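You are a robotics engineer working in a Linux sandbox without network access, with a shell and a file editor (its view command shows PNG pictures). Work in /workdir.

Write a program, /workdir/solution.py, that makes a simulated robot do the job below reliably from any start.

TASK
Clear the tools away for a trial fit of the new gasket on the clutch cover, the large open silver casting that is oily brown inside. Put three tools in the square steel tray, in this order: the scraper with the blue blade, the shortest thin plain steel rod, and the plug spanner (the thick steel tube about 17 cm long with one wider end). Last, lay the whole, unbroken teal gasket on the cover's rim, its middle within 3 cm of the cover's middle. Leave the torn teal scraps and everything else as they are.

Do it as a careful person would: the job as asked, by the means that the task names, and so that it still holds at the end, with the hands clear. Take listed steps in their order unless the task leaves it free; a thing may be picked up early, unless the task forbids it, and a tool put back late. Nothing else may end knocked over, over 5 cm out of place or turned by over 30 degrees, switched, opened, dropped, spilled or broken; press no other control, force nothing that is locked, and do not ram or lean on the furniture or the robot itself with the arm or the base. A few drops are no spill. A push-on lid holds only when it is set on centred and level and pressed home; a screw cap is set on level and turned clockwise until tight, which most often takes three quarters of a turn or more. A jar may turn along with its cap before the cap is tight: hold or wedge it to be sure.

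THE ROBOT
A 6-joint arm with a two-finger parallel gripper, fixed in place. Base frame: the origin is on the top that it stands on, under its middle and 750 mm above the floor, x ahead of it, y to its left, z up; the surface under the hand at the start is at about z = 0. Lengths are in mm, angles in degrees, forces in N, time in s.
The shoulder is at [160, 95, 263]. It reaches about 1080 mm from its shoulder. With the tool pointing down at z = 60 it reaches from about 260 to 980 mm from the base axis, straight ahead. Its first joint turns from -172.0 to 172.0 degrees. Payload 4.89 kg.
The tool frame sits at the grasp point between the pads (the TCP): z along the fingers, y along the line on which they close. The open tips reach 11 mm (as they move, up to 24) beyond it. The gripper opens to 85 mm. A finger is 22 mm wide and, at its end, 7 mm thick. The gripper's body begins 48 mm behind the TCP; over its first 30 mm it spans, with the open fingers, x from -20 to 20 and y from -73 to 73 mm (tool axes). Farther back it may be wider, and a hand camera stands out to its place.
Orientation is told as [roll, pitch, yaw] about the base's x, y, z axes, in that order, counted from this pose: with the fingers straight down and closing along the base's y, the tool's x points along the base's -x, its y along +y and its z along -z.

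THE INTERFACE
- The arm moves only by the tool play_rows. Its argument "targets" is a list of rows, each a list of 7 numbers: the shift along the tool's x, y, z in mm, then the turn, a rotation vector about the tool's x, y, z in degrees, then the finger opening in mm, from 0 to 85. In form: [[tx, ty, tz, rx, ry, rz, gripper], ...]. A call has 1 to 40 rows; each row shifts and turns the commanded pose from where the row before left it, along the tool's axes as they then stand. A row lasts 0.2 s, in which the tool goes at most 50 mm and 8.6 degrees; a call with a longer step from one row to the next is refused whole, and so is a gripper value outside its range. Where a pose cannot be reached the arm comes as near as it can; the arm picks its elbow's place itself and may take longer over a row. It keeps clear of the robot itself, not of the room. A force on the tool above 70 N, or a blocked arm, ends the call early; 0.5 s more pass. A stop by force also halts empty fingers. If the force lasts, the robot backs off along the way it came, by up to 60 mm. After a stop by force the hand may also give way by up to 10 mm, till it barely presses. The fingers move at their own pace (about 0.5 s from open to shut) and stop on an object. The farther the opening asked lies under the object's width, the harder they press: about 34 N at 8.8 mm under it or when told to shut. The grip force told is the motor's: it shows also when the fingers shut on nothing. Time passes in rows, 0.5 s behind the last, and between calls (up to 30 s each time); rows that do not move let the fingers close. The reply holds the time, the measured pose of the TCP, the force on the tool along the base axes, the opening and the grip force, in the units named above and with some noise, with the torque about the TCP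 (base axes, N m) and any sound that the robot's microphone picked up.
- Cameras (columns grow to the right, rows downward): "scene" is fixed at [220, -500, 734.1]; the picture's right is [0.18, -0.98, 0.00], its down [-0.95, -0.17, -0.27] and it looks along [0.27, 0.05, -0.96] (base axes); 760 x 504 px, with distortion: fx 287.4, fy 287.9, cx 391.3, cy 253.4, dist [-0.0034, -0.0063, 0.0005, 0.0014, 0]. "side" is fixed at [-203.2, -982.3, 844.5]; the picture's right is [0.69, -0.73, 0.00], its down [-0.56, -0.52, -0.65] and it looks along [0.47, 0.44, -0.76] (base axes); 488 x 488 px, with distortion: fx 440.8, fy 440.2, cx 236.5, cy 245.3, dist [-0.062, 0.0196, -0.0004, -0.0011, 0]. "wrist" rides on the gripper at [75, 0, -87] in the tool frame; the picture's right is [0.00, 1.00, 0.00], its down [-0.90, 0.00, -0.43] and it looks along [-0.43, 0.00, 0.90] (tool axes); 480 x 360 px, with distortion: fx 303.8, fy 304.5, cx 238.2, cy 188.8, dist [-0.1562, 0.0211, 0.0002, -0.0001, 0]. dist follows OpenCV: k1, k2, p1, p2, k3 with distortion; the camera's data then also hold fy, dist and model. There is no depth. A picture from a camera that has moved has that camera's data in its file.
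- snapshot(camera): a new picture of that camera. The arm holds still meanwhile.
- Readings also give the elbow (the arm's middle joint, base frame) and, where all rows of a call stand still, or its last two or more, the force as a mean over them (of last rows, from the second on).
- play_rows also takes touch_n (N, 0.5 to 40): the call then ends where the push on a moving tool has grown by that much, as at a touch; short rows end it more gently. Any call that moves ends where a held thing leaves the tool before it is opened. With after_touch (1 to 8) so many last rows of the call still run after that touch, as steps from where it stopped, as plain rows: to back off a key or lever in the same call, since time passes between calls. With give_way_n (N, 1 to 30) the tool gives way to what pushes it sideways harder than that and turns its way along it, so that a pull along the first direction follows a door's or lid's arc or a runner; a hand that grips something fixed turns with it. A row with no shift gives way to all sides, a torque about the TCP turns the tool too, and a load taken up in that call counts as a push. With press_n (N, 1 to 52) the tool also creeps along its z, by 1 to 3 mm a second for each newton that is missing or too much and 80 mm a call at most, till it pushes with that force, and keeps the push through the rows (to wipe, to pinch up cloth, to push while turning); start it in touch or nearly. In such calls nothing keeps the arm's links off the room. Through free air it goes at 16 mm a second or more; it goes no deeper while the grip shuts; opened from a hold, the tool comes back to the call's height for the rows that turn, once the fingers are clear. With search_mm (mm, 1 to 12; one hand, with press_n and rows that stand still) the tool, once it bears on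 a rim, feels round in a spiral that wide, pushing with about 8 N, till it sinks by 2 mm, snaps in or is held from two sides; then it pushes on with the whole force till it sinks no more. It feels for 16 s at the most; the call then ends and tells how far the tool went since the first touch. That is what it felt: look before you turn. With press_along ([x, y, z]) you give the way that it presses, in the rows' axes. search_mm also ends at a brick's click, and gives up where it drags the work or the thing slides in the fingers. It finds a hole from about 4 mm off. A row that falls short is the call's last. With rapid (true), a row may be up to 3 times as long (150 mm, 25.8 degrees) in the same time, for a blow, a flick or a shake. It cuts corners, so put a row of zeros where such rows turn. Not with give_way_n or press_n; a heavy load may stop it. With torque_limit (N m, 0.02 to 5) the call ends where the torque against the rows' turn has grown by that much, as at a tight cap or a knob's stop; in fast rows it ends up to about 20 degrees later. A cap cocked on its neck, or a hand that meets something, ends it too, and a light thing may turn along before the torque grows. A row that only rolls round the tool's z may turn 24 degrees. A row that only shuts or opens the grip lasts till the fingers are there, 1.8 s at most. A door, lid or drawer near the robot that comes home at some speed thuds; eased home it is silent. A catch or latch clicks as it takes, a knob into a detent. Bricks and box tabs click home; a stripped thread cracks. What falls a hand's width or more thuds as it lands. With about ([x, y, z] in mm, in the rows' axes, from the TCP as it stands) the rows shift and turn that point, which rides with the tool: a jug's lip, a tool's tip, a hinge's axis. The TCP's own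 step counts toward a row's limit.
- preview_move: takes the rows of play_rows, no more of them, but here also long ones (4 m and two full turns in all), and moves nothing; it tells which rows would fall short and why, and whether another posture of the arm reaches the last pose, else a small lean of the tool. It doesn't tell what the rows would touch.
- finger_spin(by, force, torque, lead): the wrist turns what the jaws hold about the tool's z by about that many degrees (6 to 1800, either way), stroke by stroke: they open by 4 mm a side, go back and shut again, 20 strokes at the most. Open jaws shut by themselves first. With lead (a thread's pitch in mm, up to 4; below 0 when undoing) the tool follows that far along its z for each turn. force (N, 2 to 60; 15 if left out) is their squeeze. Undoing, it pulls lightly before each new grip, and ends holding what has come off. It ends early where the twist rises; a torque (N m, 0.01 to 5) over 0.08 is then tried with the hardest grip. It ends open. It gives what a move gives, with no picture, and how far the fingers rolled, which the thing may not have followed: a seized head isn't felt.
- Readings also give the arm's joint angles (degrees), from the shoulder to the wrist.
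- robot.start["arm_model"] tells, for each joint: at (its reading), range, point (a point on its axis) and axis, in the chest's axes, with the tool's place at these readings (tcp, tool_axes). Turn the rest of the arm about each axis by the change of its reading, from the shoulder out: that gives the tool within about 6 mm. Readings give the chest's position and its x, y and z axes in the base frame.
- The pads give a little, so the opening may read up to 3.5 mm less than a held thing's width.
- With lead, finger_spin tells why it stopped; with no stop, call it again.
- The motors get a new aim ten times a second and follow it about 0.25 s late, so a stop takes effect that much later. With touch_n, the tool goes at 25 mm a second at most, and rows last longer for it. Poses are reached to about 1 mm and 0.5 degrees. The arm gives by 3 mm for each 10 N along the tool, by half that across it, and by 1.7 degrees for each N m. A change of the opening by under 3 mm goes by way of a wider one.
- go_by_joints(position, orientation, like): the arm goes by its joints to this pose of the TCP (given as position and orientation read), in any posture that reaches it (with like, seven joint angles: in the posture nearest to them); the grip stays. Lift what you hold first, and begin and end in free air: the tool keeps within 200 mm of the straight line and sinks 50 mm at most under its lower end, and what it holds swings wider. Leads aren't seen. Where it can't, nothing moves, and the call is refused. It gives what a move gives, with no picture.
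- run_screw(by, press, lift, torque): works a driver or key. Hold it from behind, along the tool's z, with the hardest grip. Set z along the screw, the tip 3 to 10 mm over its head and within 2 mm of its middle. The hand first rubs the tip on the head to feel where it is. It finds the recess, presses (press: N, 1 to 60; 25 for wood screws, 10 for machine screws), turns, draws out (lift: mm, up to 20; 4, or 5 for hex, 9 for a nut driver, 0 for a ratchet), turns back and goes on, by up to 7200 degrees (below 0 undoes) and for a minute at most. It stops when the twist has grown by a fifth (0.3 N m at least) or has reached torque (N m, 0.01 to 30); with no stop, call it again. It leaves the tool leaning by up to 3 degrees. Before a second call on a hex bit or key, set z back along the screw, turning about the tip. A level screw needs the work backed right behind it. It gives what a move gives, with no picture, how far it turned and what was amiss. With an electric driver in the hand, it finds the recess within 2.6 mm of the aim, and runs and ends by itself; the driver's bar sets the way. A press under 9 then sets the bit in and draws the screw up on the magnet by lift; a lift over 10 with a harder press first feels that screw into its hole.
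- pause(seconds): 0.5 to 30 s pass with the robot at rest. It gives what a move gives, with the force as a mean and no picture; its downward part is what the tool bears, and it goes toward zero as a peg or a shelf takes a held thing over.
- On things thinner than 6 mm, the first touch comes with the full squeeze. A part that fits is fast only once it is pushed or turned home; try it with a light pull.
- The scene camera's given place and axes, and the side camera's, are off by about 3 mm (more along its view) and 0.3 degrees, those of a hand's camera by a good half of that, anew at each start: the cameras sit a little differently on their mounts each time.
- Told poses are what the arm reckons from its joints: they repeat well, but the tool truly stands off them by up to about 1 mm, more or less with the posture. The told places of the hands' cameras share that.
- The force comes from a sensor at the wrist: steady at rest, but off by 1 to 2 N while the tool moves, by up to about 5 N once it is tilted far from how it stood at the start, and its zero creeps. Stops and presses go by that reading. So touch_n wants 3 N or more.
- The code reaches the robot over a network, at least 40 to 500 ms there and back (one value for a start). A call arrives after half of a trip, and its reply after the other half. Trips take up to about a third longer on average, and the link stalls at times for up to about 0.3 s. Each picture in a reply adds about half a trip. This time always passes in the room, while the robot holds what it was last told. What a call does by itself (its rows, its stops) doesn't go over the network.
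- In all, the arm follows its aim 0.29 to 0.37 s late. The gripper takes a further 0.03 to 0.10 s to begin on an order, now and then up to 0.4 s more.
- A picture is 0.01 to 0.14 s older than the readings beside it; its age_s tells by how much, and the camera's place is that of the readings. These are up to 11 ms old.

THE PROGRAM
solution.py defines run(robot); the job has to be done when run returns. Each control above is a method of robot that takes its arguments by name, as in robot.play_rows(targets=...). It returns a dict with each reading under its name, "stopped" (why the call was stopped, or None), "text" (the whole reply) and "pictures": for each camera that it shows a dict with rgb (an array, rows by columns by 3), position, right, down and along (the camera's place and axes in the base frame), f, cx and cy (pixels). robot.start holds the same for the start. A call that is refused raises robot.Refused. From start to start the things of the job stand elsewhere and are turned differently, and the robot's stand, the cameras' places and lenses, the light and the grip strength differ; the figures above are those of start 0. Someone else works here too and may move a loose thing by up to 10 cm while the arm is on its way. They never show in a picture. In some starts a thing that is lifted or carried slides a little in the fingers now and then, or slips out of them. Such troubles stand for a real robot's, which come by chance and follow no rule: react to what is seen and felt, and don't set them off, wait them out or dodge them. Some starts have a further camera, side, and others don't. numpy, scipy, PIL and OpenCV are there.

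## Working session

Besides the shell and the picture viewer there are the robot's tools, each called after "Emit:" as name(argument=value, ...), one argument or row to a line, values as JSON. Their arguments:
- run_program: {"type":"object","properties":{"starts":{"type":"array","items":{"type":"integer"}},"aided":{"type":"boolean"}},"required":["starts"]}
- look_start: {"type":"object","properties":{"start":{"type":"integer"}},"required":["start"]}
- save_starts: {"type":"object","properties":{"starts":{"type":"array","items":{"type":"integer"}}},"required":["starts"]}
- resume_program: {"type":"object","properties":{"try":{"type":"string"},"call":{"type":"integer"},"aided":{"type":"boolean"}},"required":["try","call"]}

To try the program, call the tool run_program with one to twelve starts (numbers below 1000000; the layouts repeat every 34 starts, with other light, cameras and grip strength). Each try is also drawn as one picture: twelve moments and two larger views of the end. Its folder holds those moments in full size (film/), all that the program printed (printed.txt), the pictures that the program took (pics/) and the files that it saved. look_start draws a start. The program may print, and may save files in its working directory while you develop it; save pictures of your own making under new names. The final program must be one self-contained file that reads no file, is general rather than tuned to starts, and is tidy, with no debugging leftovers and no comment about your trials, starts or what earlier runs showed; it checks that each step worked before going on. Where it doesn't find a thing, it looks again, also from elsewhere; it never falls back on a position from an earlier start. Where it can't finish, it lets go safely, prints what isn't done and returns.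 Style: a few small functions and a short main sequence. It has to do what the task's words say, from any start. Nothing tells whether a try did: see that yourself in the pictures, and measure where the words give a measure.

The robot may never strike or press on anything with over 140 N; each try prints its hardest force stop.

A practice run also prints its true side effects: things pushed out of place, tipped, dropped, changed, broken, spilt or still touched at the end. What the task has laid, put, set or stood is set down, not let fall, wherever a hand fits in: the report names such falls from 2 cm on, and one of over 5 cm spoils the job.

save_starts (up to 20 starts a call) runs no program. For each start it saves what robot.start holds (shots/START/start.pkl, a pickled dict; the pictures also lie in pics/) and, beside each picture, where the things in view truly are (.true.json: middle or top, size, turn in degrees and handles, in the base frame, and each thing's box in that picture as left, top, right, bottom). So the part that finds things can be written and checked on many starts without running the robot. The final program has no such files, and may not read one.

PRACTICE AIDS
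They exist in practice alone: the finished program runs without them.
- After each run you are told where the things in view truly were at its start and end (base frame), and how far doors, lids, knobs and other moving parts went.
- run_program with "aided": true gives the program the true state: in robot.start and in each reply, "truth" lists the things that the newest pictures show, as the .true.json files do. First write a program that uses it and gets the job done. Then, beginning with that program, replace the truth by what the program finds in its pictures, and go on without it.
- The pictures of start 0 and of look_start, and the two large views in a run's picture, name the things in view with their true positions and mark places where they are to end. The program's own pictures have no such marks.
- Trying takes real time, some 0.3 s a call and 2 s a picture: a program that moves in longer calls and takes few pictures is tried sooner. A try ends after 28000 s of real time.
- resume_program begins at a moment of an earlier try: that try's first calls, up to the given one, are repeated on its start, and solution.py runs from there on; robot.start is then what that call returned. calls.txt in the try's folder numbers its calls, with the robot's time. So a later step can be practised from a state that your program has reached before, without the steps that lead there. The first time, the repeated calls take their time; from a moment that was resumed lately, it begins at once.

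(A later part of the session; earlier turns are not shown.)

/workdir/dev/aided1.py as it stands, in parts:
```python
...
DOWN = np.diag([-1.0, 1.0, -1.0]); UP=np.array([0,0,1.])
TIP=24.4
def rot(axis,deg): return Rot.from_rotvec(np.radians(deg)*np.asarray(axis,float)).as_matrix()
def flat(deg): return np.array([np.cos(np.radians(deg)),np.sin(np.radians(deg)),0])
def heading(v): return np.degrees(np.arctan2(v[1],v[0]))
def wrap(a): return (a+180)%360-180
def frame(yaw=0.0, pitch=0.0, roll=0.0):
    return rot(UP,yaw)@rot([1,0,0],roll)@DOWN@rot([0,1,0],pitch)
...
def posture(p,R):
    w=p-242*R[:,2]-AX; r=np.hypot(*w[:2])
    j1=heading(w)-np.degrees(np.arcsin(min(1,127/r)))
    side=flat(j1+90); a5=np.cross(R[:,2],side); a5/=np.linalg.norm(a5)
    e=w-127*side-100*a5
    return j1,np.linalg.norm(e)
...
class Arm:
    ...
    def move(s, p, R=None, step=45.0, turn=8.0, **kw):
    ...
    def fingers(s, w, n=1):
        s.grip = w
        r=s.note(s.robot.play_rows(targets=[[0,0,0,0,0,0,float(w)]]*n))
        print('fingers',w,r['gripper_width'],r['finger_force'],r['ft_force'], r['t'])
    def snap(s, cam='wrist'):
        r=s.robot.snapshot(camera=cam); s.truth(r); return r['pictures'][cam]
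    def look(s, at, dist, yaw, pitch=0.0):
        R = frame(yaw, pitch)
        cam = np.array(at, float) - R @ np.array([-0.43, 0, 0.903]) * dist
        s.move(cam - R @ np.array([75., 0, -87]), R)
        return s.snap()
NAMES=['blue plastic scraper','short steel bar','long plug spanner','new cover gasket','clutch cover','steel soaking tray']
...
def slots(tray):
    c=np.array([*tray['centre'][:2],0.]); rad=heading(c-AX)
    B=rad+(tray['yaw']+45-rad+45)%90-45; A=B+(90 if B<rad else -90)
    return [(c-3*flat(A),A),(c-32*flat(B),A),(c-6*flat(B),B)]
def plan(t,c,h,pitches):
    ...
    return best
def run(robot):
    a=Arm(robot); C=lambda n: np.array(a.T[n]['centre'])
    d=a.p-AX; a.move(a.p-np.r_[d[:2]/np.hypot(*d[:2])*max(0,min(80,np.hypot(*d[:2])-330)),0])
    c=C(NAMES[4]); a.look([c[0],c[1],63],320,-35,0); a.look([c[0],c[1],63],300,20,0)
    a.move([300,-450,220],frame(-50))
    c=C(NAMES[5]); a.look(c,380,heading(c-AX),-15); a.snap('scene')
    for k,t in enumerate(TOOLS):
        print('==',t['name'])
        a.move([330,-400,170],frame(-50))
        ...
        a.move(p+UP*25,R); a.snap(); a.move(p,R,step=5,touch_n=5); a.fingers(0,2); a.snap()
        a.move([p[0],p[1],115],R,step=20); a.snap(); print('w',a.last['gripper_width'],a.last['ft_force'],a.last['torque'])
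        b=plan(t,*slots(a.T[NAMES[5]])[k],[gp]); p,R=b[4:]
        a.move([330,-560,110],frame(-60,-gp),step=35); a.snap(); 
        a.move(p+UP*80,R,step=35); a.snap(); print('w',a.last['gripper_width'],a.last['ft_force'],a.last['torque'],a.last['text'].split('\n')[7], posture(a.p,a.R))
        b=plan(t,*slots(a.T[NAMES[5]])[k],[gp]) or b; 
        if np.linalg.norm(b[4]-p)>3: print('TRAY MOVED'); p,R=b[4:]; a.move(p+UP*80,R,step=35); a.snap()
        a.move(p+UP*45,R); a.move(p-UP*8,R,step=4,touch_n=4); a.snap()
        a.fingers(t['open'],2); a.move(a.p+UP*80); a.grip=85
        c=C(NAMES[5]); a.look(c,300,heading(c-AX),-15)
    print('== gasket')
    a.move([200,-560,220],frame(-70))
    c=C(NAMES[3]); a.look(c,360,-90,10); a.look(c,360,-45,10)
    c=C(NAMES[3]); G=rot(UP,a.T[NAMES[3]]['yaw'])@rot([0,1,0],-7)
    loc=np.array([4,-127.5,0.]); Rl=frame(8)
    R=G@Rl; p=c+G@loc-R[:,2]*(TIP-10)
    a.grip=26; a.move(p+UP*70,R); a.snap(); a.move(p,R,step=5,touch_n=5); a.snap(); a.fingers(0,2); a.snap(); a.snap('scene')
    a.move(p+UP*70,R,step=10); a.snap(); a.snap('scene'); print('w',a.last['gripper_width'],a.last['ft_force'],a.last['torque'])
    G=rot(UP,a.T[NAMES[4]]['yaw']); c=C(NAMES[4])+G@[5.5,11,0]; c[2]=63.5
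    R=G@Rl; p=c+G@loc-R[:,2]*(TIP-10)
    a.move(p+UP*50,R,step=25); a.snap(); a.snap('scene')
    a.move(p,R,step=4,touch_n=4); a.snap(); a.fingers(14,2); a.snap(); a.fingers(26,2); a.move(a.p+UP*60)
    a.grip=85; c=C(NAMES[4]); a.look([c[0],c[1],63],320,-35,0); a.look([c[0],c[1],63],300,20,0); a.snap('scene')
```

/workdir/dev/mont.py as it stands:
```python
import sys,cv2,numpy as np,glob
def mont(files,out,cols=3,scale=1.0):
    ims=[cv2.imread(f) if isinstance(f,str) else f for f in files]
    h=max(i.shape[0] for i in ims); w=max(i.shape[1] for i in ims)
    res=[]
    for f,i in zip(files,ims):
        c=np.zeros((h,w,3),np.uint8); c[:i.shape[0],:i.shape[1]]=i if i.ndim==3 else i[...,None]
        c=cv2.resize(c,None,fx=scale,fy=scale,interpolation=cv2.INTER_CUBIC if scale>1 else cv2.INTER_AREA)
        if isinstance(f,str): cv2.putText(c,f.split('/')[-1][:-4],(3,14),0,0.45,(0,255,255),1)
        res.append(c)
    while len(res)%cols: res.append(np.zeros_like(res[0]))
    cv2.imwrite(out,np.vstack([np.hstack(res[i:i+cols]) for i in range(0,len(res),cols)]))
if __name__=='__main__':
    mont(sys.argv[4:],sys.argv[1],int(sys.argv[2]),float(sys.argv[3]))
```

View /workdir/view/a.png

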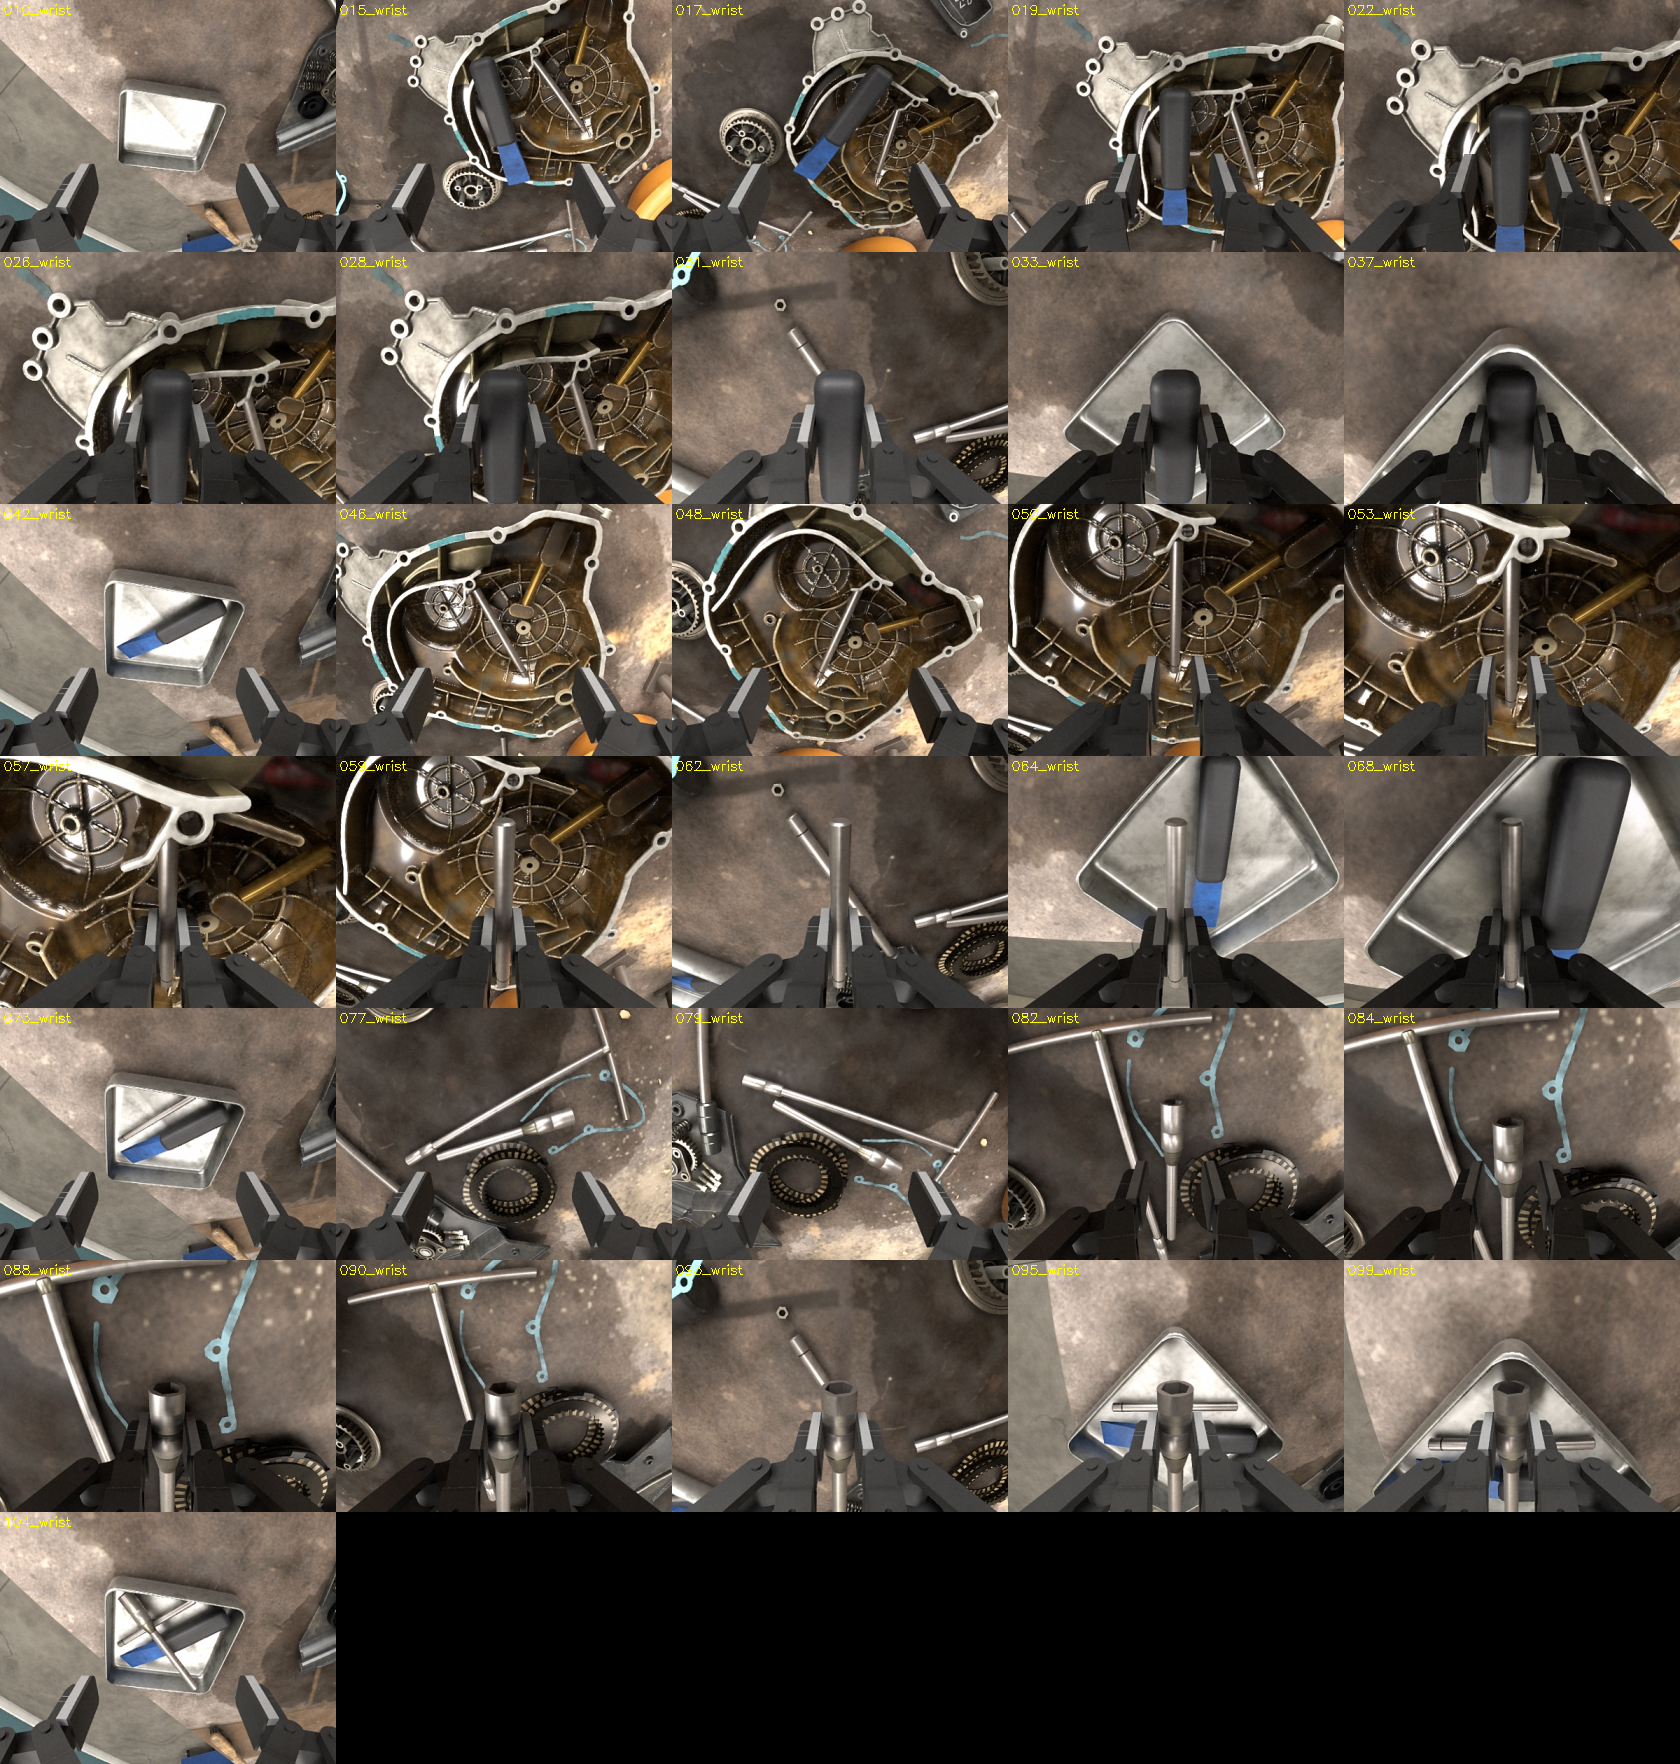

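```bash
cd /workdir; sed -n 80,92p runs/006_start0/calls.txt; python3 - <<'EOF'
s=open('dev/aided1.py').read()
i=s.index('def run(robot)')
s=s[:i]+'''
def rows_to(a,p,R):
    return [[*map(float,a.R.T@(p-a.p)),*map(float,Rot.from_matrix(a.R.T@R).as_rotvec(degrees=True)),85.]]
def run(robot):
    a=Arm(robot); C=lambda n: np.array(a.T[n]['centre'])
    a.move([200,-560,220],frame(-70)); a.snap('scene')
    for x,y,z in [(60,-600,60),(20,-600,60),(-10,-600,60),(-34,-586,60),(20,-480,60),(-20,-480,60),(60,-400,60),(0,-700,60),(-40,-700,60)]:
        p=np.array([x,y,z]); R=frame(-45); print(p, round(posture(p,R)[0]), robot.preview_move(targets=rows_to(a,p,R))['text'][:200])
    c=C(NAMES[3]); G=rot(UP,a.T[NAMES[3]]['yaw'])@rot([0,1,0],-7)
    loc=np.array([94.5,-52,0.]); Rl=frame(62)
    R=G@Rl; p=c+G@loc-R[:,2]*(TIP-10)
    a.grip=26; a.move(p+UP*70,R); a.snap(); a.move(p,R,step=5,touch_n=5); a.snap(); a.fingers(0,2); a.snap(); a.snap('scene')
    a.move(p+UP*70,R,step=10); a.snap(); a.snap('side'); print('w',a.last['gripper_width'],a.last['ft_force'],a.last['torque'])
    G=rot(UP,a.T[NAMES[4]]['yaw']); c=C(NAMES[4])+G@[5.5,11,0]; c[2]=63.5
    R=G@Rl; p=c+G@loc-R[:,2]*(TIP-10)
    a.move(p+UP*50,R,step=25); a.snap(); a.snap('side')
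    a.move(p,R,step=4,touch_n=4); a.snap(); a.fingers(14,2); a.snap(); a.fingers(26,2); a.move(a.p+UP*60)
    a.grip=85; c=C(NAMES[4]); a.look([c[0],c[1],63],320,-35,0); a.look([c[0],c[1],63],300,20,0); a.snap('scene')
'''
open('solution.py','w').write(s)
EOF
```

```text
80 118.6 s snapshot
81 120.2 s play_rows
82 121.6 s play_rows
83 124.7 s play_rows
84 125.0 s snapshot
85 127.3 s play_rows
86 129.1 s play_rows
87 129.4 s snapshot
88 131.8 s play_rows
89 132.1 s snapshot
90 133.9 s play_rows
91 134.1 s snapshot
92 135.3 s play_rows
```

Emit:
resume_program(
  try="006_start0",
  call=85,
  aided=true,
)

```text
start 0: the program ran to its end; ended at 164 s after 35 calls; force stops 0; side effects: none; picture: runs/007_start0/film.png
truly, at the start (base frame, mm): blue plastic scraper middle [380.0, -229.0, 73.0], turned -45.0 degrees; steel soaking tray middle [235.0, -895.0, 20.0], turned 1.0 degrees; short steel bar middle [436.0, -164.0, 24.0], turned -49.0 degrees; long plug spanner middle [561.0, -521.0, 10.0], turned -45.0 degrees; new cover gasket middle [53.0, -493.0, 43.0], turned -45.0 degrees; clutch cover middle [418.0, -182.0, 31.0], turned -45.0 degrees; folding footrest middle [569.0, -157.0, 303.0], turned to -0.0 degrees (shut 0.0, open 80.0); rear brake pedal middle [621.0, -282.0, 264.0], turned to -0.0 degrees (shut 0.0, open 11.0); clutch release lever middle [405.0, -50.0, 31.0], turned to -0.0 degrees (shut 0.0, open 35.0); clutch hub middle [401.0, -378.0, 16.0], turned -45.0 degrees; dried mud crumb middle [662.0, -190.0, 4.0], turned -45.0 degrees; gasket scrap middle [203.0, -207.0, 1.0], turned -45.0 degrees; black breather cover middle [221.0, -64.0, 10.0], turned -45.0 degrees; torn gasket strip middle [324.0, 29.0,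 1.0], turned -45.0 degrees; T-handle socket wrench middle [539.0, -478.0, 7.0], turned -45.0 degrees; yellow oil pump gear middle [820.0, -300.0, 278.0], turned to 0.0 degrees (shut 0.0, open 360.0)
truly, at the end (base frame, mm): blue plastic scraper middle [243.0, -898.0, 15.0], turned -136.0 degrees; steel soaking tray middle [235.0, -895.0, 20.0], turned 1.0 degrees; short steel bar middle [212.0, -873.0, 9.0], turned -161.0 degrees; long plug spanner middle [231.0, -889.0, 33.0], turned 50.0 degrees; new cover gasket middle [439.0, -173.0, 63.0], turned -51.0 degrees; clutch cover middle [418.0, -182.0, 31.0], turned -45.0 degrees; folding footrest middle [569.0, -157.0, 303.0], turned to -0.0 degrees (shut 0.0, open 80.0); clutch release lever middle [405.0, -50.0, 31.0], turned to -0.0 degrees (shut 0.0, open 35.0); rear brake pedal middle [621.0, -282.0, 264.0], turned to -0.0 degrees (shut 0.0, open 11.0); gasket scrap middle [203.0, -207.0, 1.0], turned -45.0 degrees; clutch hub middle [401.0, -378.0, 16.0], turned -45.0 degrees; black breather cover middle [221.0, -64.0, 10.0], turned -45.0 degrees; torn gasket strip middle [324.0, 29.0, 1.0], turned -45.0 degrees; dried mud crumb middle [662.0, -190.0, 4.0], turned -45.0 degrees; T-handle socket wrench middle [539.0, -478.0, 7.0], turned -45.0 degrees; thin gasket shred middle [601.0, -453.0, 1.0], turned -45.0 degrees
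truly, parts that move: folding footrest turns from 0 (shut) to 80 (open) degrees: -0 at the start, -0 to -0 on the way, -0 at the end; rear brake pedal turns from 0 (shut) to 11 (open) degrees: -0 at the start, -0 to -0 on the way, -0 at the end; clutch release lever turns from 0 (shut) to 35 (open) degrees: -0 at the start, -0 to -0 on the way, -0 at the end; yellow oil pump gear turns from 0 (shut) to 360 (open) degrees: 0 at the start, 0 to 0 on the way, 0 at the end
[  60 -600   60] -102 every row is in reach
[  20 -600   60] -106 every row is in reach
[ -10 -600   60] -109 every row is in reach
[ -34 -586   60] -111 every row is in reach
[  20 -480   60] -110 would fall short: row 1 (row 1: the arm would meet the robot's body; short by 25.0 mm and 2.0 degrees; no clear posture reaches the last pose from here; it does with the tool turned by [-11.0, 11.0, 0
[ -20 -480   60] -115 would fall short: row 1 (row 1: the arm would meet the robot's body; short by 66.0 mm and 6.0 degrees; no clear posture reaches the last pose from here; it does with the tool turned by [0.0, 15.0, 0.0
[  60 -400   60] -109 every row is in reach
[   0 -700   60] -105 every row is in reach
[ -40 -700   60] -108 every row is in reach
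   truth 140.6 new cover gasket [62.0, -488.0, 45.0] -51.0 6 in hand [-11. 110.  13.] tcp [  82. -595.   69.]
fingers 0 6.5 32.9 [-0.1, -0.7, 0.4] 140.6
   truth 143.6 new cover gasket [63.0, -488.0, 115.0] -51.0 6 in hand [-12. 110.  13.] tcp [  82. -595.  138.]
w 6.5 [0.3, 0.0, 0.3] [-0.04, 0.04, -0.02]
   truth 149.2 new cover gasket [437.0, -171.0, 113.0] -50.0 1 in hand [-13. 110.  13.] tcp [ 458. -280.  126.]
off [-1.6  2.1 -2.1] -68.5]
elbow: [140.0, -87.9, 671.0]
joints allow a turn about the tool's z of: [240.0, -100.0]
chest position: [-0.1, 0.2, 263.0]
chest axes: [[1.0, 0.0001, 0.0], [-0.0001, 1.0, 0.0], [0.0, 0.0, 1.0]]
   truth 153.1 new cover gasket [439.0, -173.0, 73.0] -51.0 0 in hand [-13. 110.  13.] tcp [ 459. -282.   86.]
stopped stopped in row 12: the force on the tool changed by as much as was ask [ 459.3 -282.1   86.1] [0.6, -2.4, 1.6] goal [ 459.7 -281.7   77.9]
   truth 154.9 new cover gasket [439.0, -173.0, 63.0] -51.0 0 in hand [-12. 110.  23.] tcp [ 459. -282.   86.]
fingers 14 13.9 0.1 [0.2, -0.6, 0.2] 154.9
fingers 26 25.8 0.0 [0.3, -0.4, 0.3] 156.7
```

```bash
cd /workdir; ls runs/007_start0/pics | tail -40 | grep png | tr '\n' ' '; f=(runs/007_start0/pics/*wrist.png); python3 dev/mont.py view/a.png 3 1.1 ${f[@]: -9}
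```

```text
108_scene.png 119_wrist.png 122_wrist.png 124_wrist.png 125_scene.png 127_wrist.png 128_side.png 131_wrist.png 132_side.png 134_wrist.png 136_wrist.png 141_wrist.png 143_wrist.png 144_scene.png 
```

View /workdir/view/a.png

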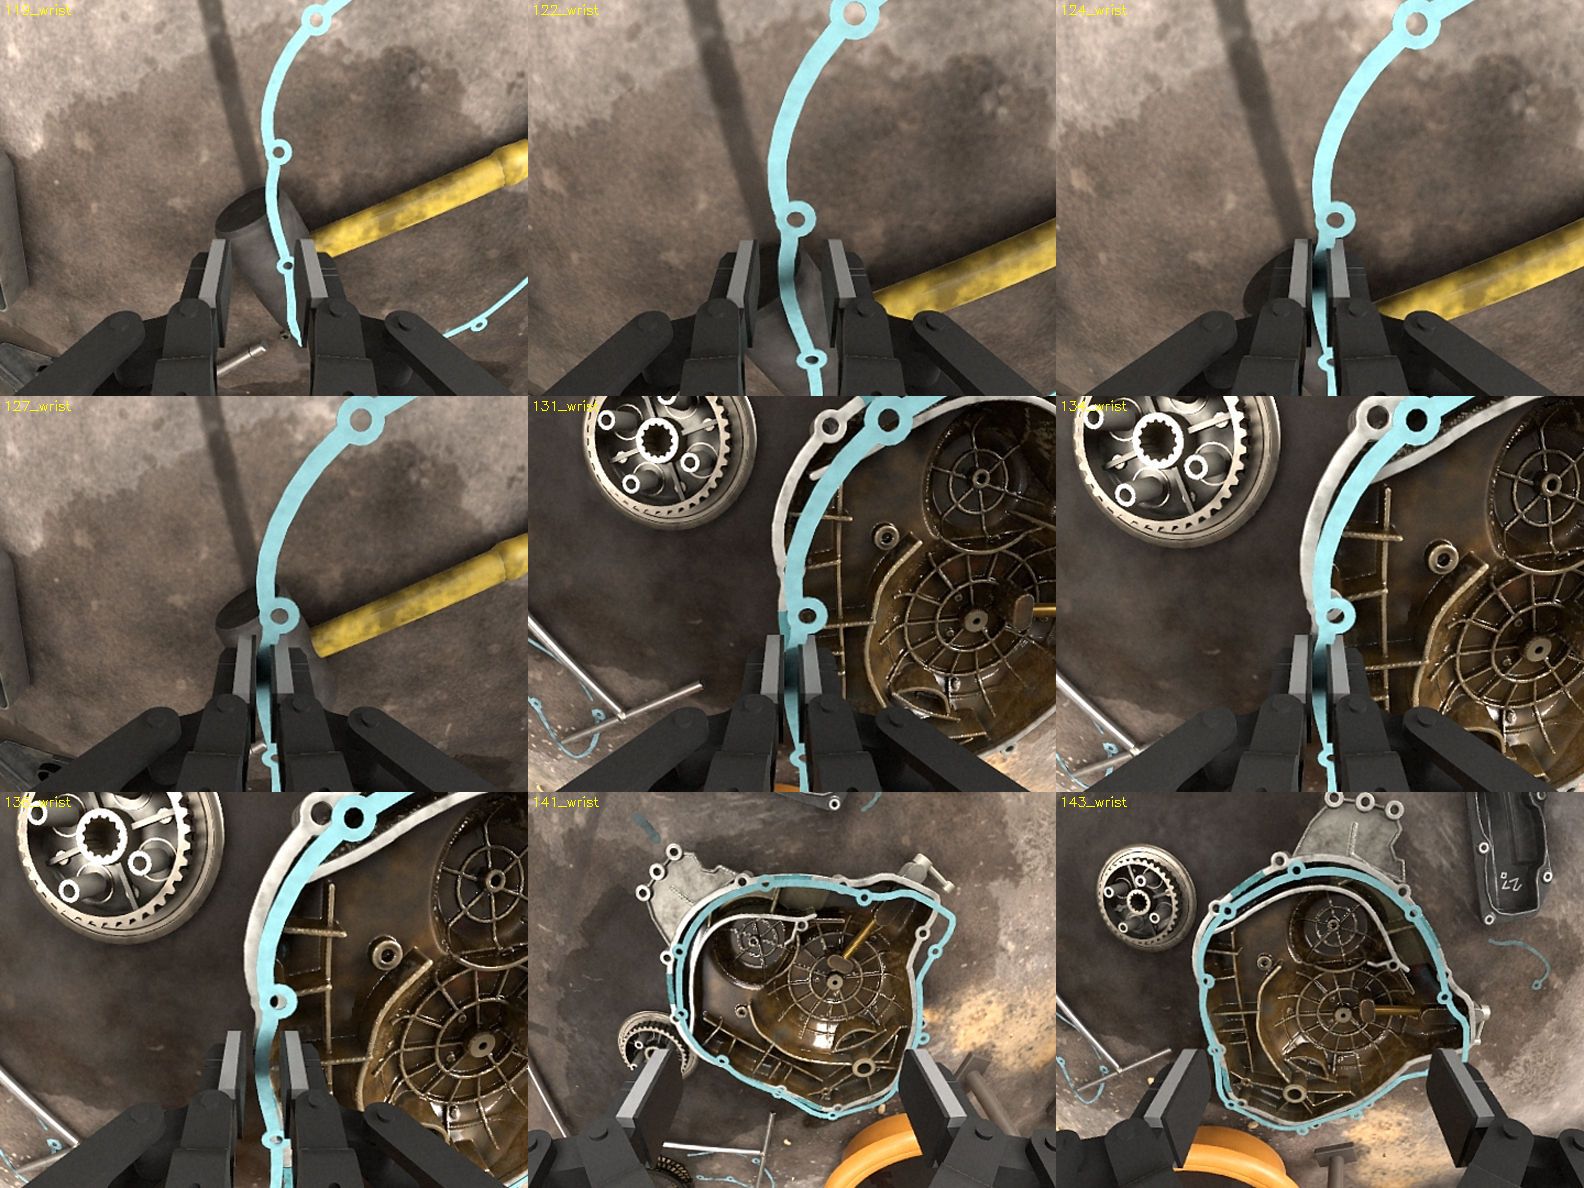

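```bash
cd /workdir; python3 - <<'EOF'
s=open('dev/aided1.py').read()
s=s.replace("loc=np.array([4,-127.5,0.]); Rl=frame(8)","loc=np.array([94.5,-52,0.]); Rl=frame(68)")
s=s.replace("TIP=24.4\n","TIP=24.4\nLOG=open('log.txt','w')\nimport builtins\ndef print(*a): builtins.print(*a,file=LOG,flush=True)\n")
s=s.replace("(c-32*flat(B),A)","(c+34*flat(B),A)").replace("a.fingers(t['open'],2); a.move(a.p+UP*80)","a.fingers(a.last['gripper_width']+6,2); a.move(a.p+UP*80)")
s=s.replace("a.grip=26; a.move(p+UP*70,R); a.snap(); a.move(p,R,step=5,touch_n=5)","""a.grip=26; a.move(p+UP*70,R); a.snap()
    if np.linalg.norm(C(NAMES[3])-c)>3:
        print('MOVED'); c=C(NAMES[3]); G=rot(UP,a.T[NAMES[3]]['yaw'])@rot([0,1,0],-7); R=G@Rl; p=c+G@loc-R[:,2]*(TIP-10); a.move(p+UP*70,R); a.snap()
    a.move(p,R,step=5,touch_n=5)""")
open('dev/aided1.py','w').write(s); open('solution.py','w').write(s)
EOF
```

```text
(no output)
```

Emit:
run_program(
  starts=[1,2,3,4,5,23],
  aided=true,
)

```text
start 1: the program ran to its end; ended at 169 s after 113 calls; force stops 0; side effects: none; picture: runs/008_start1/film.png
truly, at the start (base frame, mm): blue plastic scraper middle [415.0, -194.0, 73.0], turned -45.0 degrees; steel soaking tray middle [257.0, -882.0, 20.0], turned -96.0 degrees; short steel bar middle [471.0, -129.0, 24.0], turned -49.0 degrees; long plug spanner middle [597.0, -486.0, 10.0], turned -45.0 degrees; new cover gasket middle [88.0, -457.0, 43.0], turned -45.0 degrees; clutch cover middle [454.0, -147.0, 31.0], turned -45.0 degrees; folding footrest middle [604.0, -122.0, 303.0], turned to -0.0 degrees (shut 0.0, open 80.0); rear brake pedal middle [656.0, -247.0, 264.0], turned to -0.0 degrees (shut 0.0, open 11.0); clutch hub middle [436.0, -342.0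, 16.0], turned -45.0 degrees; clutch release lever middle [440.0, -15.0, 31.0], turned to -0.0 degrees (shut 0.0, open 35.0); gasket scrap middle [239.0, -172.0, 1.0], turned -45.0 degrees; black breather cover middle [256.0, -28.0, 10.0], turned -45.0 degrees; T-handle socket wrench middle [574.0, -443.0, 7.0], turned -45.0 degrees; dried mud crumb middle [697.0, -155.0, 4.0], turned -45.0 degrees; torn gasket strip middle [359.0, 64.0, 1.0], turned -45.0 degrees; thin gasket shred middle [636.0, -418.0, 1.0], turned -45.0 degrees
truly, at the end (base frame, mm): blue plastic scraper middle [255.0, -875.0, 15.0], turned -139.0 degrees; steel soaking tray middle [257.0, -882.0, 20.0], turned -96.0 degrees; short steel bar middle [278.0, -909.0, 9.0], turned -167.0 degrees; long plug spanner middle [254.0, -875.0, 37.0], turned 44.0 degrees; new cover gasket middle [463.0, -141.0, 63.0], turned -44.0 degrees; clutch cover middle [454.0, -147.0, 31.0], turned -45.0 degrees; folding footrest middle [604.0, -122.0, 303.0], turned to -0.0 degrees (shut 0.0, open 80.0); rear brake pedal middle [656.0, -247.0, 264.0], turned to -0.0 degrees (shut 0.0, open 11.0); clutch release lever middle [440.0, -15.0, 31.0], turned to -0.0 degrees (shut 0.0, open 35.0); gasket scrap middle [239.0, -172.0, 1.0], turned -45.0 degrees; clutch hub middle [436.0, -342.0, 16.0], turned -45.0 degrees; black breather cover middle [256.0, -28.0, 10.0], turned -45.0 degrees; torn gasket strip middle [359.0, 64.0, 1.0], turned -45.0 degrees; dried mud crumb middle [697.0, -155.0, 4.0], turned -45.0 degrees; T-handle socket wrench middle [574.0, -443.0, 7.0], turned -45.0 degrees; thin gasket shred middle [636.0, -418.0, 1.0], turned -45.0 degrees
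truly, parts that move: folding footrest turns from 0 (shut) to 80 (open) degrees: -0 at the start, -0 to -0 on the way, -0 at the end; rear brake pedal turns from 0 (shut) to 11 (open) degrees: -0 at the start, -0 to -0 on the way, -0 at the end; clutch release lever turns from 0 (shut) to 35 (open) degrees: -0 at the start, -0 to -0 on the way, -0 at the end

start 2: the program ran to its end; ended at 158 s after 113 calls; force stops 0; side effects: none; picture: runs/008_start2/film.png
truly, at the start (base frame, mm): blue plastic scraper middle [415.0, -194.0, 73.0], turned -45.0 degrees; steel soaking tray middle [350.0, -984.0, 20.0], turned 10.0 degrees; short steel bar middle [471.0, -129.0, 24.0], turned -49.0 degrees; long plug spanner middle [597.0, -486.0, 10.0], turned -45.0 degrees; new cover gasket middle [88.0, -457.0, 43.0], turned -45.0 degrees; clutch cover middle [454.0, -147.0, 31.0], turned -45.0 degrees; rubber mallet middle [92.0, -445.0, 29.0], turned -45.0 degrees; small nut middle [290.0, -497.0, 3.0], turned -35.0 degrees; gasket scrap middle [239.0, -172.0, 1.0], turned -45.0 degrees; clutch hub middle [436.0, -342.0, 16.0], turned -45.0 degrees; socket extension bar middle [418.0, -568.0, 13.0], turned -45.0 degrees
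truly, at the end (base frame, mm): blue plastic scraper middle [411.0, -188.0, 73.0], turned -44.0 degrees; steel soaking tray middle [346.0, -981.0, 20.0], turned 12.0 degrees; short steel bar middle [382.0, -1008.0, 9.0], turned -117.0 degrees; long plug spanner middle [343.0, -976.0, 18.0], turned 63.0 degrees; new cover gasket middle [463.0, -141.0, 65.0], turned -44.0 degrees; clutch cover middle [454.0, -147.0, 31.0], turned -45.0 degrees; folding footrest middle [604.0, -122.0, 303.0], turned to -0.0 degrees (shut 0.0, open 80.0); rear brake pedal middle [656.0, -247.0, 264.0], turned to -0.0 degrees (shut 0.0, open 11.0); clutch release lever middle [440.0, -15.0, 31.0], turned to -0.0 degrees (shut 0.0, open 35.0); gasket scrap middle [239.0, -172.0, 1.0], turned -45.0 degrees; clutch hub middle [436.0, -342.0, 16.0], turned -45.0 degrees; black breather cover middle [256.0, -28.0, 10.0], turned -45.0 degrees; torn gasket strip middle [359.0, 64.0, 1.0], turned -45.0 degrees; dried mud crumb middle [697.0, -155.0, 4.0], turned -45.0 degrees; T-handle socket wrench middle [574.0, -443.0, 7.0], turned -45.0 degrees; thin gasket shred middle [636.0, -418.0, 1.0], turned -45.0 degrees
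truly, parts that move: folding footrest turns from 0 (shut) to 80 (open) degrees: -0 at the start, -0 to -0 on the way, -0 at the end; clutch release lever turns from 0 (shut) to 35 (open) degrees: -0 at the start, -0 to -0 on the way, -0 at the end; rear brake pedal turns from 0 (shut) to 11 (open) degrees: -0 at the start, -0 to -0 on the way, -0 at the end

start 3: the program ran to its end; ended at 190 s after 113 calls; force stops 0; side effects: none; picture: runs/008_start3/film.png
truly, at the start (base frame, mm): blue plastic scraper middle [416.0, -264.0, 73.0], turned -45.0 degrees; steel soaking tray middle [232.0, -933.0, 20.0], turned 79.0 degrees; short steel bar middle [471.0, -200.0, 24.0], turned -49.0 degrees; long plug spanner middle [597.0, -556.0, 10.0], turned -45.0 degrees; new cover gasket middle [88.0, -528.0, 43.0], turned -45.0 degrees; clutch cover middle [454.0, -218.0, 31.0], turned -45.0 degrees; small nut middle [291.0, -568.0, 3.0], turned -35.0 degrees; rubber mallet middle [92.0, -516.0, 29.0], turned -45.0 degrees; clutch hub middle [436.0, -413.0, 16.0], turned -45.0 degrees; gasket scrap middle [239.0, -242.0, 1.0], turned -45.0 degrees; socket extension bar middle [418.0, -639.0, 13.0], turned -45.0 degrees; rear brake pedal middle [656.0, -317.0, 264.0], turned to -0.0 degrees (shut 0.0, open 11.0); T-handle socket wrench middle [575.0, -514.0, 7.0], turned -45.0 degrees; folding footrest middle [604.0, -193.0, 303.0], turned to -0.0 degrees (shut 0.0, open 80.0); used clutch spring middle [507.0, -733.0, 20.0], turned -45.0 degrees; steel socket middle [537.0, -704.0, 14.0], turned -118.0 degrees
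truly, at the end (base frame, mm): blue plastic scraper middle [230.0, -926.0, 15.0], turned -144.0 degrees; steel soaking tray middle [232.0, -933.0, 20.0], turned 79.0 degrees; short steel bar middle [252.0, -961.0, 9.0], turned -173.0 degrees; long plug spanner middle [229.0, -925.0, 36.0], turned 38.0 degrees; new cover gasket middle [464.0, -213.0, 63.0], turned -45.0 degrees; clutch cover middle [454.0, -218.0, 31.0], turned -45.0 degrees; folding footrest middle [604.0, -193.0, 303.0], turned to -0.0 degrees (shut 0.0, open 80.0); rear brake pedal middle [656.0, -317.0, 264.0], turned to -0.0 degrees (shut 0.0, open 11.0); clutch release lever middle [440.0, -85.0, 31.0], turned to -0.0 degrees (shut 0.0, open 35.0); gasket scrap middle [239.0, -242.0, 1.0], turned -45.0 degrees; clutch hub middle [436.0, -413.0, 16.0], turned -45.0 degrees; black breather cover middle [256.0, -99.0, 10.0], turned -45.0 degrees; torn gasket strip middle [359.0, -7.0, 1.0], turned -45.0 degrees; dried mud crumb middle [697.0, -225.0, 4.0], turned -45.0 degrees; T-handle socket wrench middle [575.0, -514.0, 7.0], turned -45.0 degrees; thin gasket shred middle [637.0, -488.0, 1.0], turned -45.0 degrees
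truly, parts that move: rear brake pedal turns from 0 (shut) to 11 (open) degrees: -0 at the start, -0 to -0 on the way, -0 at the end; folding footrest turns from 0 (shut) to 80 (open) degrees: -0 at the start, -0 to -0 on the way, -0 at the end; clutch release lever turns from 0 (shut) to 35 (open) degrees: -0 at the start, -0 to -0 on the way, -0 at the end

start 4: the program ran to its end; ended at 134 s after 113 calls; force stops 0; side effects: none; picture: runs/008_start4/film.png
truly, at the start (base frame, mm): blue plastic scraper middle [416.0, -264.0, 73.0], turned -45.0 degrees; steel soaking tray middle [237.0, -903.0, 20.0], turned -146.0 degrees; short steel bar middle [471.0, -200.0, 24.0], turned -49.0 degrees; long plug spanner middle [597.0, -556.0, 10.0], turned -45.0 degrees; new cover gasket middle [88.0, -528.0, 43.0], turned -45.0 degrees; clutch cover middle [454.0, -218.0, 31.0], turned -45.0 degrees; small nut middle [291.0, -568.0, 3.0], turned -35.0 degrees; clutch hub middle [436.0, -413.0, 16.0], turned -45.0 degrees; rubber mallet middle [92.0, -516.0, 29.0], turned -45.0 degrees; gasket scrap middle [239.0, -242.0, 1.0], turned -45.0 degrees; socket extension bar middle [418.0, -639.0, 13.0], turned -45.0 degrees; rear brake pedal middle [656.0, -317.0, 264.0], turned to -0.0 degrees (shut 0.0, open 11.0); folding footrest middle [604.0, -193.0, 303.0], turned to -0.0 degrees (shut 0.0, open 80.0); T-handle socket wrench middle [575.0, -514.0, 7.0], turned -45.0 degrees; used clutch spring middle [507.0, -733.0, 20.0], turned -45.0 degrees; steel socket middle [537.0, -704.0, 14.0], turned -118.0 degrees
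truly, at the end (base frame, mm): blue plastic scraper middle [235.0, -895.0, 15.0], turned -13.0 degrees; steel soaking tray middle [237.0, -903.0, 20.0], turned -146.0 degrees; short steel bar middle [231.0, -938.0, 9.0], turned -39.0 degrees; long plug spanner middle [241.0, -895.0, 36.0], turned -8.0 degrees; new cover gasket middle [464.0, -212.0, 63.0], turned -44.0 degrees; clutch cover middle [454.0, -218.0, 31.0], turned -45.0 degrees; folding footrest middle [604.0, -193.0, 303.0], turned to -0.0 degrees (shut 0.0, open 80.0); clutch release lever middle [440.0, -85.0, 31.0], turned to -0.0 degrees (shut 0.0, open 35.0); rear brake pedal middle [656.0, -317.0, 264.0], turned to -0.0 degrees (shut 0.0, open 11.0); gasket scrap middle [239.0, -242.0, 1.0], turned -45.0 degrees; clutch hub middle [436.0, -413.0, 16.0], turned -45.0 degrees; black breather cover middle [256.0, -99.0, 10.0], turned -45.0 degrees; torn gasket strip middle [359.0, -7.0, 1.0], turned -45.0 degrees; dried mud crumb middle [697.0, -225.0, 4.0], turned -45.0 degrees; dried mud crumb middle [674.0, -376.0, 3.0], turned 5.0 degrees; T-handle socket wrench middle [575.0, -514.0, 7.0], turned -45.0 degrees
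truly, parts that move: rear brake pedal turns from 0 (shut) to 11 (open) degrees: -0 at the start, -0 to -0 on the way, -0 at the end; folding footrest turns from 0 (shut) to 80 (open) degrees: -0 at the start, -0 to -0 on the way, -0 at the end; clutch release lever turns from 0 (shut) to 35 (open) degrees: -0 at the start, -0 to -0 on the way, -0 at the end

start 5: the program ran to its end; ended at 159 s after 113 calls; force stops 0; side effects: none; picture: runs/008_start5/film.png
truly, at the start (base frame, mm): blue plastic scraper middle [451.0, -229.0, 73.0], turned -45.0 degrees; steel soaking tray middle [284.0, -848.0, 20.0], turned -38.0 degrees; short steel bar middle [507.0, -164.0, 24.0], turned -49.0 degrees; long plug spanner middle [632.0, -521.0, 10.0], turned -45.0 degrees; new cover gasket middle [124.0, -493.0, 43.0], turned -45.0 degrees; clutch cover middle [489.0, -182.0, 31.0], turned -45.0 degrees; rubber mallet middle [127.0, -481.0, 29.0], turned -45.0 degrees; small nut middle [326.0, -533.0, 3.0], turned -35.0 degrees
truly, at the end (base frame, mm): blue plastic scraper middle [281.0, -844.0, 15.0], turned 5.0 degrees; steel soaking tray middle [284.0, -848.0, 20.0], turned -38.0 degrees; short steel bar middle [288.0, -883.0, 9.0], turned -21.0 degrees; long plug spanner middle [286.0, -840.0, 36.0], turned 10.0 degrees; new cover gasket middle [499.0, -177.0, 63.0], turned -45.0 degrees; clutch cover middle [489.0, -182.0, 31.0], turned -45.0 degrees; folding footrest middle [639.0, -157.0, 303.0], turned to -0.0 degrees (shut 0.0, open 80.0); rear brake pedal middle [691.0, -282.0, 264.0], turned to -0.0 degrees (shut 0.0, open 11.0); clutch release lever middle [476.0, -50.0, 31.0], turned to -0.0 degrees (shut 0.0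, open 35.0); gasket scrap middle [274.0, -207.0, 1.0], turned -45.0 degrees; clutch hub middle [471.0, -377.0, 16.0], turned -45.0 degrees; black breather cover middle [292.0, -63.0, 10.0], turned -45.0 degrees; torn gasket strip middle [394.0, 29.0, 1.0], turned -45.0 degrees; dried mud crumb middle [733.0, -190.0, 4.0], turned -45.0 degrees; dried mud crumb middle [709.0, -341.0, 3.0], turned 5.0 degrees; T-handle socket wrench middle [610.0, -478.0, 7.0], turned -45.0 degrees
truly, parts that move: folding footrest turns from 0 (shut) to 80 (open) degrees: -0 at the start, -0 to -0 on the way, -0 at the end; clutch release lever turns from 0 (shut) to 35 (open) degrees: -0 at the start, -0 to -0 on the way, -0 at the end; rear brake pedal turns from 0 (shut) to 11 (open) degrees: -0 at the start, -0 to -0 on the way, -0 at the end

start 23: the program crashed; ended at 61 s after 39 calls; force stops 0; side effects: none; picture: runs/008_start23/film.png
truly, at the start (base frame, mm): blue plastic scraper middle [415.0, -265.0, 73.0], turned -45.0 degrees; steel soaking tray middle [308.0, -1016.0, 20.0], turned 16.0 degrees; short steel bar middle [471.0, -200.0, 24.0], turned -49.0 degrees; long plug spanner middle [597.0, -556.0, 10.0], turned -45.0 degrees; new cover gasket middle [88.0, -528.0, 43.0], turned -45.0 degrees; clutch cover middle [454.0, -218.0, 31.0], turned -45.0 degrees; rubber mallet middle [92.0, -516.0, 29.0], turned -45.0 degrees; gasket scrap middle [239.0, -242.0, 1.0], turned -45.0 degrees; small nut middle [290.0, -568.0, 3.0], turned -35.0 degrees; clutch hub middle [436.0, -413.0, 16.0], turned -45.0 degrees; black breather cover middle [256.0, -99.0, 10.0], turned -45.0 degrees; socket extension bar middle [418.0, -639.0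, 13.0], turned -45.0 degrees
truly, at the end (base frame, mm): blue plastic scraper middle [306.0, -1014.0, 15.0], turned -29.0 degrees; steel soaking tray middle [308.0, -1014.0, 20.0], turned 15.0 degrees; short steel bar middle [471.0, -200.0, 24.0], turned -49.0 degrees; long plug spanner middle [597.0, -556.0, 10.0], turned -45.0 degrees; new cover gasket middle [88.0, -528.0, 43.0], turned -45.0 degrees; clutch cover middle [454.0, -218.0, 31.0], turned -45.0 degrees; clutch release lever middle [440.0, -85.0, 31.0], turned to -0.0 degrees (shut 0.0, open 35.0); folding footrest middle [604.0, -193.0, 303.0], turned to -0.0 degrees (shut 0.0, open 80.0); black breather cover middle [256.0, -99.0, 10.0], turned -45.0 degrees; gasket scrap middle [239.0, -242.0, 1.0], turned -45.0 degrees; clutch hub middle [436.0, -413.0, 16.0], turned -45.0 degrees; rear brake pedal middle [656.0, -317.0, 264.0], turned to -0.0 degrees (shut 0.0, open 11.0); torn gasket strip middle [359.0, -7.0, 1.0], turned -45.0 degrees; dried mud crumb middle [697.0, -225.0, 4.0], turned -45.0 degrees; T-handle socket wrench middle [574.0, -514.0, 7.0], turned -45.0 degrees; thin gasket shred middle [636.0, -488.0, 1.0], turned -45.0 degrees
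truly, parts that move: folding footrest turns from 0 (shut) to 80 (open) degrees: -0 at the start, -0 to -0 on the way, -0 at the end; clutch release lever turns from 0 (shut) to 35 (open) degrees: -0 at the start, -0 to -0 on the way, -0 at the end; rear brake pedal turns from 0 (shut) to 11 (open) degrees: -0 at the start, -0 to -0 on the way, -0 at the end
Traceback (most recent call last):
  File "solution.py", line 98, in run
    b=plan(t,*slots(a.T[NAMES[5]])[k],[g for g in (0,6,10,15,20,25) if g<=t['maxp'] and (g>=10 or k!=1)]); print('plan',b[:4])
                                                                                                                        ~^^^^
TypeError: 'NoneType' object is not subscriptable
```

```bash
cd /workdir; grep -c MOVED runs/008*/log.txt; sed -n 1,22p runs/008_start2/log.txt | cut -c1-170; for s in 1 2 3 4 5; do echo S$s; grep -E "in hand" runs/008_start$s/log.txt | awk '{print $4}' | tr '\n' ' ' | cut -c1-10; grep -oE "(scraper|bar|spanner|gasket) .*in hand \[[^]]*\]" runs/008_start$s/log.txt | sed -E 's/ \[[^]]*\] [-0-9.]+ ([0-9]+) in hand / t\1/; s/\. +/ /g; s/\.//g' | tr '\n' ';' | cut -c1-1100; echo; done
```

```text
runs/008_start1/log.txt:0
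runs/008_start2/log.txt:0
runs/008_start23/log.txt:0
runs/008_start3/log.txt:0
runs/008_start4/log.txt:0
runs/008_start5/log.txt:0
== blue plastic scraper
plan (201.0, 20, 0, 9)
off [ 0.  -0.   9.8] s body; short by 10.0 mm and 0.0 degrees)
joints allow a turn about the tool's z of: [170.0, -170.0]
chest position: [-0.0, -0.1, 262.9]
chest axes: [[1.0, 0.0, 0.0], [0.0, 1.0, 0.0], [0.0, 0.0, 1.0]]
off [ 0.  -0.  34.9] 's body; short by 5.0 mm and 0.0 degrees)
joints allow a turn about the tool's z of: [170.0, -170.0]
chest position: [-0.0, -0.1, 262.9]
chest axes: [[1.0, 0.0, 0.0], [0.0, 1.0, 0.0], [0.0, 0.0, 1.0]]
fingers 0 0.0 15.2 [-0.7, -0.5, 0.1] 26.9
off [ 0.  -0.  10.6] s body; short by 11.0 mm and 0.0 degrees)
joints allow a turn about the tool's z of: [170.0, -170.0]
chest position: [-0.0, -0.1, 262.9]
chest axes: [[1.0, 0.0, 0.0], [0.0, 1.0, 0.0], [0.0, 0.0, 1.0]]
w 0.0 [-0.7, -0.3, 0.4] [0.06, -0.09, 0.03]
w 0.0 [0.1, -0.5, -0.3] [0.02, 0.04, -0.04] joint angles: [-76.3, 77.9, 0.0, 19.0, 116.8, 99.3, 48.8] (np.float64(-75.82864419609137), np.float64(806.7407246136103))
stopped stopped in row 14: the force on the tool changed by as much as was ask [ 384.1 -929.5   30.2] [0.0, -0.5, 1.1] goal [ 384.7 -929.6   25.5]
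fingers 6.0 5.7 0.0 [0.7, -0.5, 2.6] 41.9
== short steel bar
plan (1257.0, 20, 4, 33)
fingers 0 9.9 21.2 [-1.5, -0.3, 1.0] 62.3
S1
plastic pl
scraper t0[-56 -0 15];scraper t0[-55 -0 15];scraper t0[-55 0 15];scraper t0[-55 -1 15];scraper t0[-54 0 15];bar t11[-0 0 14];bar t11[ 0 0 14];bar t14[ 0 -0 14];bar t14[-0 1 13];bar t14[ 0 0 14];scraper t0[  4 -40 13];bar t13[ 1 1 21];spanner t9[-59 3 16];spanner t9[-59 3 16];spanner t9[-59 3 17];spanner t9[-59 2 17];spanner t9[-60 3 16];spanner t9[-59 3 15];spanner t18[-57 2 12];gasket t7[-11 110 15];gasket t7[-12 110 15];gasket t1[-12 111 15];gasket t1[-11 110 15];gasket t0[-11 110 23];

S2
steel stee
bar t1[-1 -0 16];bar t4[-1 -0 16];bar t40[-2 -0 16];bar t40[-1 -0 16];bar t40[-1 -0 16];bar t107[ 5 1 30];spanner t8[-58 2 23];spanner t9[-58 2 23];spanner t16[-57 1 23];spanner t16[-57 2 23];spanner t16[-58 2 23];spanner t10[-57 2 29];gasket t7[-11 111 14];gasket t6[-11 110 14];gasket t1[-11 110 15];gasket t1[-12 110 15];scraper t0[54 85 16];gasket t1[-12 110 23];

S3
plastic pl
scraper t1[-55 0 23];scraper t0[-55 -0 22];scraper t2[-54 0 23];scraper t3[-54 -0 23];scraper t3[-54 0 22];bar t1[ 0 0 16];bar t1[ 0 -0 15];bar t11[-0 0 16];bar t11[ 0 -0 16];bar t11[-0 0 15];scraper t0[  0 -41 9];bar t13[ 3 -1 24];spanner t9[-59 3 16];spanner t9[-58 3 16];spanner t9[-58 2 16];spanner t9[-59 3 17];spanner t9[-58 3 16];spanner t9[-58 2 16];gasket t7[-12 110 15];gasket t7[-11 110 15];gasket t1[-12 110 15];gasket t0[-12 110 15];gasket t0[-13 110 23];

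S4
plastic pl
scraper t0[-55 -0 16];scraper t0[-55 0 15];scraper t3[-55 0 19];scraper t3[-55 -0 19];scraper t2[-55 0 18];scraper t0[-55 0 22];bar t1[-1 -0 15];bar t4[-0 0 14];bar t1[-1 0 15];bar t3[-0 0 15];bar t3[-0 0 15];scraper t0[ 3 41 11];bar t13[ 1 -1 23];spanner t9[-59 2 17];spanner t10[-59 2 20];spanner t9[-59 2 20];spanner t10[-59 3 21];spanner t10[-59 2 20];spanner t18[-55 2 18];gasket t7[-12 111 15];gasket t7[-12 111 15];gasket t1[-11 111 16];gasket t1[-12 111 15];gasket t0[-12 111 23];

S5
plastic pl
scraper t0[-55 -0 15];scraper t1[-56 0 14];scraper t0[-56 -0 15];scraper t0[-56 -1 15];scraper t0[-56 -1 15];bar t5[-0 0 15];bar t5[ 0 0 16];bar t5[ 0 -0 15];bar t5[-0 -1 15];bar t5[ 1 -1 15];scraper t0[ 3 39 13];bar t13[ 1 -1 20];spanner t9[-58 2 15];spanner t9[-59 2 16];spanner t9[-59 3 15];spanner t9[-59 3 15];spanner t9[-59 3 14];spanner t18[-56 3 12];gasket t7[-12 110 13];gasket t7[-12 110 13];gasket t0[-11 110 13];gasket t1[-12 110 13];gasket t0[-13 109 23];
```

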